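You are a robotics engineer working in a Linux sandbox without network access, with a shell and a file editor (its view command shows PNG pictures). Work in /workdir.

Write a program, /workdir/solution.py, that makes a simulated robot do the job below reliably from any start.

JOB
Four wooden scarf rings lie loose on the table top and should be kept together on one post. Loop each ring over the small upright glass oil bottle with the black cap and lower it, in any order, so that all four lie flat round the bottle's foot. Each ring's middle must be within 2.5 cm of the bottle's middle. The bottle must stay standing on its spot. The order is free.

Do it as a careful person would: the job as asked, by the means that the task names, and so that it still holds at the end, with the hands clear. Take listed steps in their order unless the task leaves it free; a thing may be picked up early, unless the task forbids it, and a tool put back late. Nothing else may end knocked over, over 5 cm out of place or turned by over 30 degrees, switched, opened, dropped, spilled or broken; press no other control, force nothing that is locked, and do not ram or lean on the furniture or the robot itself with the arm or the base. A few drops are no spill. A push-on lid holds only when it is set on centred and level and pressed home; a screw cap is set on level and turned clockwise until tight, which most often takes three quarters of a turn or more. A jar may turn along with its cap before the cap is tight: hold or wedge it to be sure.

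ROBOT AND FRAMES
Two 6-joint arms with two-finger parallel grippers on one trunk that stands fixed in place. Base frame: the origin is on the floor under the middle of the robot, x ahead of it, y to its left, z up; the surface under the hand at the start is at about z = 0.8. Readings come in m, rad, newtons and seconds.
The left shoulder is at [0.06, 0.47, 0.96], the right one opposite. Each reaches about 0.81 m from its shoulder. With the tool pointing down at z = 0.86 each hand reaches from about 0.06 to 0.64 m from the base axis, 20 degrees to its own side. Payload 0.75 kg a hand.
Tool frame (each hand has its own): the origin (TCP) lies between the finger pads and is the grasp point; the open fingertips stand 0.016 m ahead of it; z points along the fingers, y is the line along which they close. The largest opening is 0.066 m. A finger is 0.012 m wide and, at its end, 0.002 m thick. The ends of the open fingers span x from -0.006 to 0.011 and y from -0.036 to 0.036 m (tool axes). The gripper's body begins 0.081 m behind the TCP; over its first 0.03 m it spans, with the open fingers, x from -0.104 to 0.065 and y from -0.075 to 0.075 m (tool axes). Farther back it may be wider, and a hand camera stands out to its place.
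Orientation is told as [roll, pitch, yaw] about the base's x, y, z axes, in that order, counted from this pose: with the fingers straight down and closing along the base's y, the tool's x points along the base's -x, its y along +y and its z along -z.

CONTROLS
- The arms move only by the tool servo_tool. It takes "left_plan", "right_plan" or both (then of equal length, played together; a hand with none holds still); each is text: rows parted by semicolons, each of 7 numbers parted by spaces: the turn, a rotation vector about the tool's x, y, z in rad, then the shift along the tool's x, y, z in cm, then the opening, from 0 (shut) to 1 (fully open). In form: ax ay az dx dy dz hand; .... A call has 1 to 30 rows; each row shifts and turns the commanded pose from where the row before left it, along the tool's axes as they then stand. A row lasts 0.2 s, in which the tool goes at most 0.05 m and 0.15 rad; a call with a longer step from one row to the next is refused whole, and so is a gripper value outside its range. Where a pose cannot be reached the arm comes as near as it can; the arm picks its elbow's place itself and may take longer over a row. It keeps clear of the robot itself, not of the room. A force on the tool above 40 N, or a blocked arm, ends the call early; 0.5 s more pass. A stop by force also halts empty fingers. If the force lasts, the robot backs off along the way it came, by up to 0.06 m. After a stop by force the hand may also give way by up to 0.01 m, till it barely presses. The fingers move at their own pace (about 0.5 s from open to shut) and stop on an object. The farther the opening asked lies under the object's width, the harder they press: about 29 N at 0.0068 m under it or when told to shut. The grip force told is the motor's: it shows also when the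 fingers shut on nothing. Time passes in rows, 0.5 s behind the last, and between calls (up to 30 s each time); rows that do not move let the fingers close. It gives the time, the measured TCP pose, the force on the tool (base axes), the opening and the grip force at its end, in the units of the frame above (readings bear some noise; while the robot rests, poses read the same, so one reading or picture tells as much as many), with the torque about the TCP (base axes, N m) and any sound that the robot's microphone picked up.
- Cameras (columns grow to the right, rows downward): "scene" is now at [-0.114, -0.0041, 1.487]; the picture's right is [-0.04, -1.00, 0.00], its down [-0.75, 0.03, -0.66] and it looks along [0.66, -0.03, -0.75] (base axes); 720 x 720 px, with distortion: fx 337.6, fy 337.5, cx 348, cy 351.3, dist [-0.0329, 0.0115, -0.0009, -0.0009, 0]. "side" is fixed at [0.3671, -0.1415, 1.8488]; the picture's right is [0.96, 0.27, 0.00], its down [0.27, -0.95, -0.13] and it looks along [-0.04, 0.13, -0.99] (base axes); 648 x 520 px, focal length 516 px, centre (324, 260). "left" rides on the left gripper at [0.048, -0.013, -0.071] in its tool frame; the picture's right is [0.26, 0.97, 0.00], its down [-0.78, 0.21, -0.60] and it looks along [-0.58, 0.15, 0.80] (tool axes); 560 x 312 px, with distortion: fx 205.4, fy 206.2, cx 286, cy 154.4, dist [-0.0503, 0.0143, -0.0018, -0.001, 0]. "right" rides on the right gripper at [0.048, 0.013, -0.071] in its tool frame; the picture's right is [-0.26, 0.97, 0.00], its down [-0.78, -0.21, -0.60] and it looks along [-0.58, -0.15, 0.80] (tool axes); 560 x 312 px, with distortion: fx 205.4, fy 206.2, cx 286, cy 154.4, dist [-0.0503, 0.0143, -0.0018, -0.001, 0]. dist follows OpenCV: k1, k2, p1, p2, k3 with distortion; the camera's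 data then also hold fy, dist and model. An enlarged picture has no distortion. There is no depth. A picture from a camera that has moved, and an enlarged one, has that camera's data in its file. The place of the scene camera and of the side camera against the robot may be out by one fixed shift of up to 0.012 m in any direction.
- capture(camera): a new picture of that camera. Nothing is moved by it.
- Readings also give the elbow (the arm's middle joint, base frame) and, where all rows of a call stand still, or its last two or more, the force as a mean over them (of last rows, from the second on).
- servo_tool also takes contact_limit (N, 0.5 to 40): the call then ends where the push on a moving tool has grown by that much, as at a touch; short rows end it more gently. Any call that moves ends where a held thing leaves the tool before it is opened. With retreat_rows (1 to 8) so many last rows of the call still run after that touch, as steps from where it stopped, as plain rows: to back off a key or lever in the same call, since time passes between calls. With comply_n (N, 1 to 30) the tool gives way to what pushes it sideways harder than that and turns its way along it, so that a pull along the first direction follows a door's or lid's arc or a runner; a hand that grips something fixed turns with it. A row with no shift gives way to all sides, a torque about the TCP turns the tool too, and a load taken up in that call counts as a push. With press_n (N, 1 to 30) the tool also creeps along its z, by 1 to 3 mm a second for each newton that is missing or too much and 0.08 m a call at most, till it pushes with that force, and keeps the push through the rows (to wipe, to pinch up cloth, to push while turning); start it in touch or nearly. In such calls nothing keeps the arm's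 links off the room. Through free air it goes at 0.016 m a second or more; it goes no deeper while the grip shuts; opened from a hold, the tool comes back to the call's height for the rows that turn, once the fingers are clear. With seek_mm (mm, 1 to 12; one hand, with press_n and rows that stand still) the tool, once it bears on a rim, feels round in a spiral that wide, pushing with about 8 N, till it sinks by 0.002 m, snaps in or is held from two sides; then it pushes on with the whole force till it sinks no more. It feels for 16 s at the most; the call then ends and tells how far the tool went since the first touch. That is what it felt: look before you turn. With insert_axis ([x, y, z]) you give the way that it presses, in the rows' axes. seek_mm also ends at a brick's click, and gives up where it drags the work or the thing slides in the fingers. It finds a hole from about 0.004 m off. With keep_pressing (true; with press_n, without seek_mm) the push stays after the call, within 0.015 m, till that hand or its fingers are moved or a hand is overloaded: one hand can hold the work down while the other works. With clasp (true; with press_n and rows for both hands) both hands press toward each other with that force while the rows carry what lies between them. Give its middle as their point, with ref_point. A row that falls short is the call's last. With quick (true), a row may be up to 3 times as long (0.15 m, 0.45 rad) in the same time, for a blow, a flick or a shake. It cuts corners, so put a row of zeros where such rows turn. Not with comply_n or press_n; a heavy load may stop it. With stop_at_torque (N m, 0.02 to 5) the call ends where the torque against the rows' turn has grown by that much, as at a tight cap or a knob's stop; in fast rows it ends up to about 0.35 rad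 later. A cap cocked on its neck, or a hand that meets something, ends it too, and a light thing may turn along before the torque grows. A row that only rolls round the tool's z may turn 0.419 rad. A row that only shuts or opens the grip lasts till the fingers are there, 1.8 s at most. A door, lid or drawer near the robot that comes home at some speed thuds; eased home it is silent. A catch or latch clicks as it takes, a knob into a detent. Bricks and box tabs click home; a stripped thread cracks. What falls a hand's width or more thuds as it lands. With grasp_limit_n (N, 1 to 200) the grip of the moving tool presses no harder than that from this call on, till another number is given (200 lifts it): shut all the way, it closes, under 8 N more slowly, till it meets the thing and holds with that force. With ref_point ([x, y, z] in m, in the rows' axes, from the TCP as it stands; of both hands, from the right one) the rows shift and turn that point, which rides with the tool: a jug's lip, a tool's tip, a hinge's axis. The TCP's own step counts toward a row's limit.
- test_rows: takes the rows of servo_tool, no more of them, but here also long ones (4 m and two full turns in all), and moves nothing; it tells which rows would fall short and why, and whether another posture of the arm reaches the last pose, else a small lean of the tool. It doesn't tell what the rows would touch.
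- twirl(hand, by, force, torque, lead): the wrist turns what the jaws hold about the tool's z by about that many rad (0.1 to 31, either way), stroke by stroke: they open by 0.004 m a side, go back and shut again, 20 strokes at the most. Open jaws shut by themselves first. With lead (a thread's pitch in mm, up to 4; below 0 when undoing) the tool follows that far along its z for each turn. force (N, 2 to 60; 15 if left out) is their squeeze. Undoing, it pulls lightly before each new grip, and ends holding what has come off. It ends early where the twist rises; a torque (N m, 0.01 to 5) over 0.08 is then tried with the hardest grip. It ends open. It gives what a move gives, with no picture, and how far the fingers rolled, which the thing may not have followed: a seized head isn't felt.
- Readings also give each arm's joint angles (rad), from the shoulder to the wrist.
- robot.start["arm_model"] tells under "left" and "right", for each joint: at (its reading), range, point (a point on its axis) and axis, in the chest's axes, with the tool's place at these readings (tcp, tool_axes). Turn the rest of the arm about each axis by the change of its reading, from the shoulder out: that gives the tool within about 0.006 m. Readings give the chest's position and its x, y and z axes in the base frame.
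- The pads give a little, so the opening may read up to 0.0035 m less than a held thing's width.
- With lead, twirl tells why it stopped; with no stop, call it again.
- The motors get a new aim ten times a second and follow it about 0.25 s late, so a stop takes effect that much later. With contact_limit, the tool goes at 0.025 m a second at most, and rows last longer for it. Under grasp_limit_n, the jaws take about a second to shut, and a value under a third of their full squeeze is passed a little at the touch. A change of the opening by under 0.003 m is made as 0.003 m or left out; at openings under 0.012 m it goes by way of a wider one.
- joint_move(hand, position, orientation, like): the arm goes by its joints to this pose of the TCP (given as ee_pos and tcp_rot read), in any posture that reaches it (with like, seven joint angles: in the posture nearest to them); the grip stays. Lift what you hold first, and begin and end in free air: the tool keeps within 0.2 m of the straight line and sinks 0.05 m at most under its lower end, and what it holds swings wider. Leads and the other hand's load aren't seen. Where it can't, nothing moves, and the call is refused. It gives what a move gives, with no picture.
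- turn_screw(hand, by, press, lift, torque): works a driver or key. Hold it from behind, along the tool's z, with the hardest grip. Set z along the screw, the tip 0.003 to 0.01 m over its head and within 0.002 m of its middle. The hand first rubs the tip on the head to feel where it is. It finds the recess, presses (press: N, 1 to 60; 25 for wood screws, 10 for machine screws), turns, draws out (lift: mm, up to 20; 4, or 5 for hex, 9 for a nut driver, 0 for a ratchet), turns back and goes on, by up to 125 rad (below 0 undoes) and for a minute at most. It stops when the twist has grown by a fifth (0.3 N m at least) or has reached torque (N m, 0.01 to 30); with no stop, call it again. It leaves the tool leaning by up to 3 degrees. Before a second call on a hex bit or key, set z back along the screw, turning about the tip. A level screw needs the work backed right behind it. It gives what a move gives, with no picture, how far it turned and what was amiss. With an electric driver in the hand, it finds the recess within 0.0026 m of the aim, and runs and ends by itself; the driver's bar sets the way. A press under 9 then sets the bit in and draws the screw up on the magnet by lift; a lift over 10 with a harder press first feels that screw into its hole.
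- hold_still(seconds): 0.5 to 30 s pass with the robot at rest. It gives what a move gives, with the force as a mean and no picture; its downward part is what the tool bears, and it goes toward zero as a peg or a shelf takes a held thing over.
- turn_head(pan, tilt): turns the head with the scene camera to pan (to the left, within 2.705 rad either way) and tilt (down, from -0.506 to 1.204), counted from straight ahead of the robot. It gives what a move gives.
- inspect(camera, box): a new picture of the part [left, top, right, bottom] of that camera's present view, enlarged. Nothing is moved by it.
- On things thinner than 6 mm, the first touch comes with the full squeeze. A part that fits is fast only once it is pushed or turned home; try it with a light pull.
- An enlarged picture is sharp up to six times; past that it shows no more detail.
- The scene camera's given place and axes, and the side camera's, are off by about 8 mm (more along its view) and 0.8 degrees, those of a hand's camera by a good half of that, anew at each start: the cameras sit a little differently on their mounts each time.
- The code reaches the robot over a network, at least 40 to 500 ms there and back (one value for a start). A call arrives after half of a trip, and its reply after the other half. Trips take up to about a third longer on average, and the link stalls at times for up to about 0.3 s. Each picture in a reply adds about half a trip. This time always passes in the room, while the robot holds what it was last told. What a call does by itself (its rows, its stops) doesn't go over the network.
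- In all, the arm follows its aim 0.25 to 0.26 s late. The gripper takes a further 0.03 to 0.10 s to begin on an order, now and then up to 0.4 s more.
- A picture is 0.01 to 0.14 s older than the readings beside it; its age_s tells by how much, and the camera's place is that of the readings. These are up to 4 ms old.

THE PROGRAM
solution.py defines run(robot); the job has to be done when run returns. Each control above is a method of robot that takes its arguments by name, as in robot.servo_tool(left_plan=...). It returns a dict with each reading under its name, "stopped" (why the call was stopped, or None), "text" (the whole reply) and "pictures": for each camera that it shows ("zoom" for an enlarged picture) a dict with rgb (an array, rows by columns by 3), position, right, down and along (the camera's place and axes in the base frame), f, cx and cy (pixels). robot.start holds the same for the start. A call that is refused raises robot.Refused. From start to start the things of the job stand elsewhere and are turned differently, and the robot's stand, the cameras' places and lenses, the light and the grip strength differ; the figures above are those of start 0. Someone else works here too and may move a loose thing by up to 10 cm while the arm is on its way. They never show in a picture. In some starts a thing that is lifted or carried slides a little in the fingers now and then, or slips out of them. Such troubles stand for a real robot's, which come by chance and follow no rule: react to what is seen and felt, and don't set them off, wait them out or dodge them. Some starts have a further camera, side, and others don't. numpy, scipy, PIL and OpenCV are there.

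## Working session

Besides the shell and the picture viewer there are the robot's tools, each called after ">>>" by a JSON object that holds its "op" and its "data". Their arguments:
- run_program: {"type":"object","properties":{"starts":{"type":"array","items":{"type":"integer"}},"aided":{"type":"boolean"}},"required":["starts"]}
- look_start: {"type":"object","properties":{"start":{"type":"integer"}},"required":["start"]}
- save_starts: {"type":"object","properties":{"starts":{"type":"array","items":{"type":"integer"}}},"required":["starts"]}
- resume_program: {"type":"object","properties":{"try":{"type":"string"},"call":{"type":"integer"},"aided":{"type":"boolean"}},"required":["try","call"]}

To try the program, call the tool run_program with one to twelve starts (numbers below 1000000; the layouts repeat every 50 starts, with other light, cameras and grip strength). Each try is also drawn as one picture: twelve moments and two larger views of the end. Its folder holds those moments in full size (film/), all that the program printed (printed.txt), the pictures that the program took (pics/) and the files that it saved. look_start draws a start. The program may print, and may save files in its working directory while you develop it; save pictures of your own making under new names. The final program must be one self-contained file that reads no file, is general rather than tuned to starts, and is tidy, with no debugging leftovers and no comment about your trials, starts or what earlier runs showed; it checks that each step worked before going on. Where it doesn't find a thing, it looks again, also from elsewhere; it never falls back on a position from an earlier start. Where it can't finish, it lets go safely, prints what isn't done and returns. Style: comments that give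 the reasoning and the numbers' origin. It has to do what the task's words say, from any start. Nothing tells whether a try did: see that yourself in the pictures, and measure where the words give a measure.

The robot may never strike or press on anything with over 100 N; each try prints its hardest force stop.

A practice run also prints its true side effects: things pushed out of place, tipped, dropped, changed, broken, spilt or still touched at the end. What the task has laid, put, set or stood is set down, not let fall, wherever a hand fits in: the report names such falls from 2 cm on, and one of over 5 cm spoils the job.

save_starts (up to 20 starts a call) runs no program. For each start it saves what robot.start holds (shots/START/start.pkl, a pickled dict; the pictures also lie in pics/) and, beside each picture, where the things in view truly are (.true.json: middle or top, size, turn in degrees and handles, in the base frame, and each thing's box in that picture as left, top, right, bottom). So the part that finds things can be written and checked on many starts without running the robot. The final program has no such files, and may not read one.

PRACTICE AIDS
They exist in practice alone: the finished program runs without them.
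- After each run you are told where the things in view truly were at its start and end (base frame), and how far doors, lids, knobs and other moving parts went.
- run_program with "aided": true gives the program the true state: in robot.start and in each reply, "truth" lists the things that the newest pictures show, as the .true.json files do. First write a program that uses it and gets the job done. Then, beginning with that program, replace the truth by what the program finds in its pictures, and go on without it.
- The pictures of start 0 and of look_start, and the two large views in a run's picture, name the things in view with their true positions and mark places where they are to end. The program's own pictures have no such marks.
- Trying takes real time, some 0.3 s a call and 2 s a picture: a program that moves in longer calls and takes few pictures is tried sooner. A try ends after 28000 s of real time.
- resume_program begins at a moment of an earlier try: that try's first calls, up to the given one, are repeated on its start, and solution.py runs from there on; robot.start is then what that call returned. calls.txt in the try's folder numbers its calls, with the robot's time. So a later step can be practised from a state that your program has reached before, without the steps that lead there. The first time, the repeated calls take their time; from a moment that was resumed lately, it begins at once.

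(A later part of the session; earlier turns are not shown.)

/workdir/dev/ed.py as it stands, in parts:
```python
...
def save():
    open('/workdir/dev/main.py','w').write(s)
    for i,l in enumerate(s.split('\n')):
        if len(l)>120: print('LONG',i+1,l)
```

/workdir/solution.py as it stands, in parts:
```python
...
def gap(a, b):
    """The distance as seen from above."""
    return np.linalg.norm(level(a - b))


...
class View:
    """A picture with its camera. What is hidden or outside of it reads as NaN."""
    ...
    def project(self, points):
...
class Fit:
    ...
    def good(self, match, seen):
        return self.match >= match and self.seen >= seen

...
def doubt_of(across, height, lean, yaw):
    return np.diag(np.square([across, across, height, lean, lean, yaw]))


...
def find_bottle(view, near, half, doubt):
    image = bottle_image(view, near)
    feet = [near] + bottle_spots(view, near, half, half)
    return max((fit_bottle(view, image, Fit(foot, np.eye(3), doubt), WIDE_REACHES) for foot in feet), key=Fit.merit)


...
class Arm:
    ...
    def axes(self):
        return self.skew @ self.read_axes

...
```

>>> {"op": "run_program", "data": {"starts": [40,41,42,43,44,45,46,47,48,49]}}

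```text
start 40: the program ran to its end; ended at 280 s after 189 calls; force stops 0; side effects: none; picture: runs/035_start40/film.png
truly, at the start (base frame, m): wooden scarf ring middle [0.543, 0.239, 0.803], turned -23.0 degrees; sorting table top [0.805, 0.425, 0.8], turned -90.0 degrees; wooden scarf ring middle [0.361, -0.297, 0.803], turned 87.0 degrees; wooden scarf ring middle [0.327, -0.16, 0.803], turned 114.0 degrees; wooden scarf ring middle [0.295, 0.023, 0.803], turned 106.0 degrees; lid middle [0.475, 0.02, 0.874], turned -90.0 degrees; oil dropper bottle middle [0.475, 0.02, 0.84], turned -90.0 degrees; right table drawer middle [0.388, -0.112, 0.676], slid to 0.0 (shut 0.0, open 0.3); square scarf middle [0.717, 0.64, 0.814], its own corners [[0.471, 0.883, 0.814], [0.477, 0.402, 0.814], [0.962, 0.394, 0.815], [0.965, 0.888, 0.814]], 97% lying open; pressing mat middle [0.717, 0.64, 0.806], turned -90.0 degrees; middle table drawer middle [0.388, 0.425, 0.676], slid to 0.0 (shut 0.0, open 0.3); left table drawer middle [0.388, 0.962, 0.676], slid to 0.0 (shut 0.0, open 0.3)
truly, at the end (base frame, m): wooden scarf ring middle [0.478, 0.023, 0.824], turned -35.0 degrees; sorting table top [0.805, 0.425, 0.8], turned -90.0 degrees; wooden scarf ring middle [0.479, 0.022, 0.803], turned 94.0 degrees; wooden scarf ring middle [0.48, 0.023, 0.81], turned 122.0 degrees; wooden scarf ring middle [0.479, 0.023, 0.817], turned 112.0 degrees; middle table drawer middle [0.388, 0.425, 0.676], slid to 0.0 (shut 0.0, open 0.3); square scarf middle [0.717, 0.64, 0.814], its own corners [[0.471, 0.883, 0.814], [0.477, 0.402, 0.814], [0.962, 0.394, 0.815], [0.965, 0.888, 0.814]], 97% lying open; pressing mat middle [0.717, 0.64, 0.806], turned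 -90.0 degrees
truly, parts that move: right table drawer slides from 0 (shut) to 300 (open) mm: 0 at the start, 0 to 0 on the way, 0 at the end; middle table drawer slides from 0 (shut) to 300 (open) mm: 0 at the start, 0 to 0 on the way, 0 at the end; left table drawer slides from 0 (shut) to 300 (open) mm: 0 at the start, 0 to 0 on the way, 0 at the end
Done: the four rings lie flat round the foot of the standing bottle.

start 41: the program ran to its end; ended at 203 s after 171 calls; force stops 0; side effects: none; picture: runs/035_start41/film.png
truly, at the start (base frame, m): wooden scarf ring middle [0.417, 0.199, 0.803], turned 8.0 degrees; sorting table top [0.805, 0.425, 0.8], turned -90.0 degrees; wooden scarf ring middle [0.539, -0.24, 0.803], turned 173.0 degrees; wooden scarf ring middle [0.366, -0.206, 0.803], turned -38.0 degrees; wooden scarf ring middle [0.287, 0.072, 0.803], turned -65.0 degrees; lid middle [0.475, 0.02, 0.874], turned -90.0 degrees; oil dropper bottle middle [0.475, 0.02, 0.84], turned -90.0 degrees
truly, at the end (base frame, m): wooden scarf ring middle [0.475, 0.02, 0.81], turned -5.0 degrees; sorting table top [0.805, 0.425, 0.8], turned -90.0 degrees; wooden scarf ring middle [0.476, 0.019, 0.824], turned -178.0 degrees; wooden scarf ring middle [0.475, 0.021, 0.803], turned -27.0 degrees; wooden scarf ring middle [0.476, 0.022, 0.817], turned -65.0 degrees; square scarf middle [0.717, 0.64, 0.814], its own corners [[0.471, 0.883, 0.814], [0.477, 0.402, 0.814], [0.962, 0.394, 0.815], [0.965, 0.888, 0.814]], 97% lying open
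Done: the four rings lie flat round the foot of the standing bottle.

start 42: the program ran to its end; ended at 241 s after 176 calls; force stops 0; side effects: none; picture: runs/035_start42/film.png
truly, at the start (base frame, m): wooden scarf ring middle [0.431, 0.198, 0.803], turned 150.0 degrees; sorting table top [0.805, 0.375, 0.8], turned -90.0 degrees; wooden scarf ring middle [0.444, -0.157, 0.803], turned -149.0 degrees; wooden scarf ring middle [0.245, -0.237, 0.803], turned -105.0 degrees; wooden scarf ring middle [0.369, 0.065, 0.803], turned -143.0 degrees; lid middle [0.475, -0.03, 0.874], turned -90.0 degrees; oil dropper bottle middle [0.475, -0.03, 0.84], turned -90.0 degrees
truly, at the end (base frame, m): wooden scarf ring middle [0.477, -0.03, 0.81], turned 148.0 degrees; sorting table top [0.805, 0.375, 0.8], turned -90.0 degrees; wooden scarf ring middle [0.476, -0.031, 0.817], turned -154.0 degrees; wooden scarf ring middle [0.477, -0.03, 0.803], turned -119.0 degrees; wooden scarf ring middle [0.476, -0.031, 0.824], turned -157.0 degrees; square scarf middle [0.718, 0.59, 0.814], its own corners [[0.471, 0.833, 0.814], [0.477, 0.352, 0.814], [0.963, 0.343, 0.815], [0.965, 0.838, 0.814]], 97% lying open; pressing mat middle [0.717, 0.59, 0.806], turned -90.0 degrees
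truly, parts that move: right table drawer slides from 0 (shut) to 300 (open) mm: 0 at the start, 0 to 0 on the way, 0 at the end
Done: the four rings lie flat round the foot of the standing bottle.

start 43: the program ran to its end; ended at 226 s after 207 calls; force stops 0; side effects: none; picture: runs/035_start43/film.png
truly, at the start (base frame, m): wooden scarf ring middle [0.594, 0.296, 0.803], turned -73.0 degrees; sorting table top [0.855, 0.475, 0.8], turned -90.0 degrees; wooden scarf ring middle [0.438, -0.234, 0.803], turned 0.0 degrees; wooden scarf ring middle [0.463, -0.049, 0.803], turned 80.0 degrees; wooden scarf ring middle [0.39, 0.249, 0.803], turned 25.0 degrees; lid middle [0.525, 0.07, 0.874], turned -90.0 degrees; oil dropper bottle middle [0.525, 0.07, 0.84], turned -90.0 degrees; right table drawer middle [0.438, -0.062, 0.676], slid to 0.0 (shut 0.0, open 0.3); middle table drawer middle [0.439, 0.475, 0.676], slid to 0.0 (shut 0.0, open 0.3)
truly, at the end (base frame, m): wooden scarf ring middle [0.525, 0.071, 0.81], turned -86.0 degrees; sorting table top [0.855, 0.475, 0.8], turned -90.0 degrees; wooden scarf ring middle [0.526, 0.072, 0.824], turned 35.0 degrees; wooden scarf ring middle [0.526, 0.071, 0.817], turned 62.0 degrees; wooden scarf ring middle [0.526, 0.07, 0.803], turned 5.0 degrees; middle table drawer middle [0.439, 0.475, 0.676], slid to 0.0 (shut 0.0, open 0.3)
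truly, parts that move: right table drawer slides from 0 (shut) to 300 (open) mm: 0 at the start, 0 to 0 on the way, 0 at the end; middle table drawer slides from 0 (shut) to 300 (open) mm: 0 at the start, 0 to 0 on the way, 0 at the end
Done: the four rings lie flat round the foot of the standing bottle.

start 44: the program ran to its end; ended at 194 s after 176 calls; force stops 0; side effects: none; picture: runs/035_start44/film.png
truly, at the start (base frame, m): wooden scarf ring middle [0.367, 0.343, 0.803], turned -68.0 degrees; sorting table top [0.805, 0.425, 0.8], turned -90.0 degrees; wooden scarf ring middle [0.335, -0.232, 0.803], turned -168.0 degrees; wooden scarf ring middle [0.304, 0.03, 0.803], turned -55.0 degrees; wooden scarf ring middle [0.259, 0.248, 0.803], turned -126.0 degrees; lid middle [0.475, 0.02, 0.874], turned -90.0 degrees; oil dropper bottle middle [0.475, 0.02, 0.84], turned -90.0 degrees; middle table drawer middle [0.389, 0.425, 0.676], slid to 0.0 (shut 0.0, open 0.3); right table drawer middle [0.388, -0.112, 0.676], slid to 0.0 (shut 0.0, open 0.3)
truly, at the end (base frame, m): wooden scarf ring middle [0.475, 0.021, 0.81], turned -93.0 degrees; sorting table top [0.805, 0.425, 0.8], turned -90.0 degrees; wooden scarf ring middle [0.475, 0.022, 0.817], turned -175.0 degrees; wooden scarf ring middle [0.475, 0.02, 0.824], turned -34.0 degrees; wooden scarf ring middle [0.476, 0.019, 0.803], turned -126.0 degrees; middle table drawer middle [0.389, 0.425, 0.676], slid to 0.0 (shut 0.0, open 0.3); square scarf middle [0.718, 0.64, 0.814], its own corners [[0.471, 0.883, 0.814], [0.477, 0.402, 0.814], [0.963, 0.393, 0.815], [0.965, 0.888, 0.814]], 97% lying open; pressing mat middle [0.717, 0.64, 0.806], turned -90.0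 degrees
truly, parts that move: middle table drawer slides from 0 (shut) to 300 (open) mm: 0 at the start, 0 to 0 on the way, 0 at the end; right table drawer slides from 0 (shut) to 300 (open) mm: 0 at the start, 0 to 0 on the way, 0 at the end
Done: the four rings lie flat round the foot of the standing bottle.

start 45: the program ran to its end; ended at 191 s after 183 calls; force stops 0; side effects: none; picture: runs/035_start45/film.png
truly, at the start (base frame, m): wooden scarf ring middle [0.489, 0.098, 0.803], turned 26.0 degrees; sorting table top [0.805, 0.425, 0.8], turned -90.0 degrees; wooden scarf ring middle [0.401, -0.237, 0.803], turned -107.0 degrees; wooden scarf ring middle [0.345, 0.035, 0.803], turned 130.0 degrees; wooden scarf ring middle [0.299, 0.228, 0.803], turned 45.0 degrees; lid middle [0.475, 0.02, 0.874], turned -90.0 degrees; oil dropper bottle middle [0.475, 0.02, 0.84], turned -90.0 degrees; right table drawer middle [0.388, -0.112, 0.676], slid to 0.0 (shut 0.0, open 0.3)
truly, at the end (base frame, m): wooden scarf ring middle [0.477, 0.021, 0.824], turned 59.0 degrees; sorting table top [0.805, 0.425, 0.8], turned -90.0 degrees; wooden scarf ring middle [0.478, 0.02, 0.81], turned -86.0 degrees; wooden scarf ring middle [0.475, 0.022, 0.817], turned 114.0 degrees; wooden scarf ring middle [0.476, 0.021, 0.803], turned 26.0 degrees; square scarf middle [0.717, 0.64, 0.814], its own corners [[0.471, 0.883, 0.814], [0.477, 0.402, 0.814], [0.962, 0.394, 0.815], [0.965, 0.888, 0.814]], 97% lying open; pressing mat middle [0.717, 0.64, 0.806], turned -90.0 degrees
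truly, parts that move: right table drawer slides from 0 (shut) to 300 (open) mm: 0 at the start, 0 to 0 on the way, 0 at the end
Done: the four rings lie flat round the foot of the standing bottle.

start 46: the program ran to its end; ended at 197 s after 173 calls; force stops 0; side effects: none; picture: runs/035_start46/film.png
truly, at the start (base frame, m): wooden scarf ring middle [0.382, 0.164, 0.803], turned -85.0 degrees; sorting table top [0.805, 0.425, 0.8], turned -90.0 degrees; wooden scarf ring middle [0.439, -0.165, 0.803], turned 84.0 degrees; wooden scarf ring middle [0.285, -0.063, 0.803], turned 135.0 degrees; wooden scarf ring middle [0.288, 0.234, 0.803], turned -121.0 degrees; lid middle [0.475, 0.02, 0.874], turned -90.0 degrees; oil dropper bottle middle [0.475, 0.02, 0.84], turned -90.0 degrees
truly, at the end (base frame, m): wooden scarf ring middle [0.476, 0.021, 0.81], turned -94.0 degrees; sorting table top [0.805, 0.425, 0.8], turned -90.0 degrees; wooden scarf ring middle [0.476, 0.019, 0.824], turned 93.0 degrees; wooden scarf ring middle [0.474, 0.02, 0.817], turned 124.0 degrees; wooden scarf ring middle [0.474, 0.02, 0.803], turned -124.0 degrees; square scarf middle [0.718, 0.64, 0.814], its own corners [[0.471, 0.883, 0.814], [0.477, 0.402, 0.814], [0.963, 0.393, 0.815], [0.965, 0.888, 0.814]], 97% lying open
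Done: the four rings lie flat round the foot of the standing bottle.

start 47: the program ran to its end; ended at 223 s after 176 calls; force stops 0; side effects: none; picture: runs/035_start47/film.png
truly, at the start (base frame, m): wooden scarf ring middle [0.497, 0.15, 0.803], turned 46.0 degrees; sorting table top [0.805, 0.425, 0.8], turned -90.0 degrees; wooden scarf ring middle [0.336, -0.282, 0.803], turned 69.0 degrees; wooden scarf ring middle [0.36, -0.005, 0.803], turned -112.0 degrees; wooden scarf ring middle [0.25, 0.115, 0.803], turned 114.0 degrees; lid middle [0.475, 0.02, 0.874], turned -90.0 degrees; oil dropper bottle middle [0.475, 0.02, 0.84], turned -90.0 degrees; right table drawer middle [0.388, -0.112, 0.676], slid to 0.0 (shut 0.0, open 0.3); middle table drawer middle [0.388, 0.425, 0.676], slid to 0.0 (shut 0.0, open 0.3)
truly, at the end (base frame, m): wooden scarf ring middle [0.477, 0.022, 0.817], turned 28.0 degrees; sorting table top [0.805, 0.425, 0.8], turned -90.0 degrees; wooden scarf ring middle [0.476, 0.019, 0.803], turned 92.0 degrees; wooden scarf ring middle [0.476, 0.021, 0.824], turned -116.0 degrees; wooden scarf ring middle [0.475, 0.021, 0.81], turned 117.0 degrees; middle table drawer middle [0.388, 0.425, 0.676], slid to 0.0 (shut 0.0, open 0.3); square scarf middle [0.717, 0.64, 0.814], its own corners [[0.471, 0.883, 0.814], [0.477, 0.402, 0.814], [0.962, 0.394, 0.815], [0.965, 0.888, 0.814]], 97% lying open
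truly, parts that move: right table drawer slides from 0 (shut) to 300 (open) mm: 0 at the start, 0 to 0 on the way, 0 at the end; middle table drawer slides from 0 (shut) to 300 (open) mm: 0 at the start, 0 to 0 on the way, 0 at the end
Done: the four rings lie flat round the foot of the standing bottle.

start 48: the program ran to its end; ended at 276 s after 174 calls; force stops 0; side effects: none; picture: runs/035_start48/film.png
truly, at the start (base frame, m): wooden scarf ring middle [0.325, 0.194, 0.803], turned 174.0 degrees; sorting table top [0.805, 0.375, 0.8], turned -90.0 degrees; wooden scarf ring middle [0.492, -0.188, 0.803], turned -119.0 degrees; wooden scarf ring middle [0.24, -0.103, 0.803], turned -130.0 degrees; wooden scarf ring middle [0.422, 0.109, 0.803], turned -159.0 degrees; lid middle [0.475, -0.03, 0.874], turned -90.0 degrees; oil dropper bottle middle [0.475, -0.03, 0.84], turned -90.0 degrees
truly, at the end (base frame, m): wooden scarf ring middle [0.477, -0.031, 0.803], turned 174.0 degrees; sorting table top [0.805, 0.375, 0.8], turned -90.0 degrees; wooden scarf ring middle [0.476, -0.03, 0.824], turned -118.0 degrees; wooden scarf ring middle [0.476, -0.032, 0.81], turned -153.0 degrees; wooden scarf ring middle [0.476, -0.031, 0.817], turned -157.0 degrees; square scarf middle [0.718, 0.59, 0.814], its own corners [[0.471, 0.833, 0.814], [0.477, 0.352, 0.814], [0.963, 0.343, 0.815], [0.965, 0.838, 0.814]], 97% lying open; pressing mat middle [0.717, 0.59, 0.806], turned -90.0 degrees
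truly, parts that move: right table drawer slides from 0 (shut) to 300 (open) mm: 0 at the start, 0 to 0 on the way, 0 at the end
Done: the four rings lie flat round the foot of the standing bottle.

start 49: the program ran to its end; ended at 210 s after 183 calls; force stops 0; side effects: none; picture: runs/035_start49/film.png
truly, at the start (base frame, m): wooden scarf ring middle [0.535, 0.31, 0.803], turned -8.0 degrees; sorting table top [0.855, 0.425, 0.8], turned -90.0 degrees; wooden scarf ring middle [0.412, -0.295, 0.803], turned 121.0 degrees; wooden scarf ring middle [0.407, -0.055, 0.803], turned 164.0 degrees; wooden scarf ring middle [0.458, 0.173, 0.803], turned 70.0 degrees; lid middle [0.525, 0.02, 0.874], turned -90.0 degrees; oil dropper bottle middle [0.525, 0.02, 0.84], turned -90.0 degrees; right table drawer middle [0.438, -0.112, 0.676], slid to 0.0 (shut 0.0, open 0.3)
truly, at the end (base frame, m): wooden scarf ring middle [0.526, 0.023, 0.817], turned -31.0 degrees; sorting table top [0.855, 0.425, 0.8], turned -90.0 degrees; wooden scarf ring middle [0.527, 0.022, 0.803], turned 151.0 degrees; wooden scarf ring middle [0.528, 0.023, 0.824], turned 148.0 degrees; wooden scarf ring middle [0.525, 0.021, 0.81], turned 59.0 degrees; middle table drawer middle [0.438, 0.425, 0.676], slid to 0.0 (shut 0.0, open 0.3)
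truly, parts that move: right table drawer slides from 0 (shut) to 300 (open) mm: 0 at the start, 0 to 0 on the way, 0 at the end; middle table drawer slides from 0 (shut) to 300 (open) mm: 0 at the start, 0 to 0 on the way, 0 at the end
Done: the four rings lie flat round the foot of the standing bottle.
```

```bash
cd /workdir; cat > dev/final_check.py <<'E'
import glob,json,os,sys,numpy as np
from PIL import Image,ImageDraw
sys.path.insert(0,'dev'); import main as M
spots={40:(.475,.02),41:(.475,.02),42:(.475,-.03),43:(.525,.07),44:(.475,.02),45:(.475,.02),46:(.475,.02),47:(.475,.02),48:(.475,-.03),49:(.525,.02)}
W=300; im=Image.new('RGB',(5*W,2*(W+170)))
for k,(s,xy) in enumerate(spots.items()):
    d=f'runs/035_start{s}'; fits=[]; hand=None
    for p in sorted(glob.glob(d+'/pics/*zoom*.png')):
        j=json.load(open(p[:-4]+'.json'))
        if j['position'][2]<1.3: hand=p; continue
        j['rgb']=np.array(Image.open(p).convert('RGB')); v=M.View(j); near=np.array([*xy,0.8])
        px=v.project(near+0.04*M.UP); h,w=j['rgb'].shape[:2]
        if not(0.1*w<px[0]<0.9*w and 0.1*h<px[1]<0.9*h): continue
        f=M.find_bottle(v,near,55,M.doubt_of(0.03,0.001,0.01,0.01))
        if f.good(0.5,0.5): fits.append((p,f,v))
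    a,b=fits[0],fits[-1]
    print(s,len(fits),'bottle shift mm',round(1000*M.gap(a[1].origin,b[1].origin),1),os.path.basename(a[0]),os.path.basename(b[0]))
    c=b[2].project(b[1].origin+0.035*M.UP); r=np.linalg.norm(b[2].project(b[1].origin+0.035*M.UP+0.055*b[2].axes[:,0])-c)
    x,y=(k%5)*W,(k//5)*(W+170)
    im.paste(Image.open(b[0]).convert('RGB').crop((c[0]-r,c[1]-r,c[0]+r,c[1]+r)).resize((W,W)),(x,y))
    t=Image.open(hand).convert('RGB'); t.thumbnail((W,170)); im.paste(t,(x,y+W))
    ImageDraw.Draw(im).text((x+4,y+4),str(s),fill=(255,0,0))
im.save('/tmp/final.png')
E
python3 dev/final_check.py; cat runs/035*/printed.txt | sort | uniq -c; md5sum solution.py
```

```text
40 9 bottle shift mm 3.4 007_zoom.png 221_zoom.png
41 16 bottle shift mm 0.3 006_zoom.png 198_zoom.png
42 25 bottle shift mm 0.7 006_zoom.png 204_zoom.png
43 6 bottle shift mm 0.8 006_zoom.png 228_zoom.png
44 13 bottle shift mm 0.6 006_zoom.png 201_zoom.png
45 5 bottle shift mm 0.5 006_zoom.png 201_zoom.png
46 5 bottle shift mm 0.4 006_zoom.png 193_zoom.png
47 11 bottle shift mm 0.9 006_zoom.png 202_zoom.png
48 24 bottle shift mm 0.8 006_zoom.png 204_zoom.png
49 5 bottle shift mm 1.8 006_zoom.png 205_zoom.png
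     10 Done: the four rings lie flat round the foot of the standing bottle.
4913ba155e45363c09258e96266dd123  solution.py
```

View /tmp/final.png

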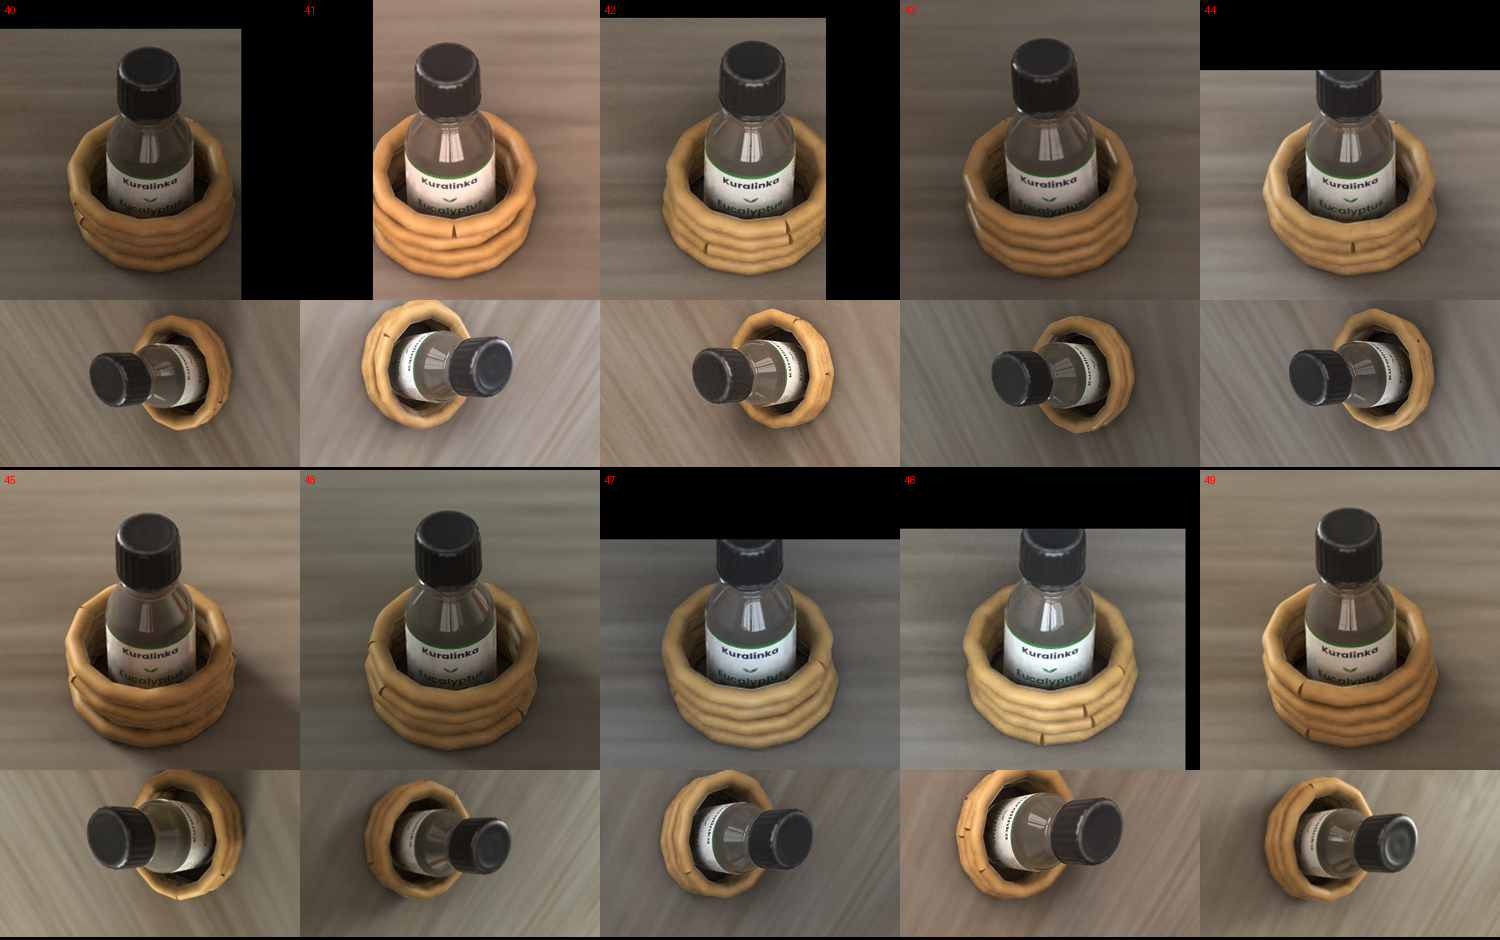

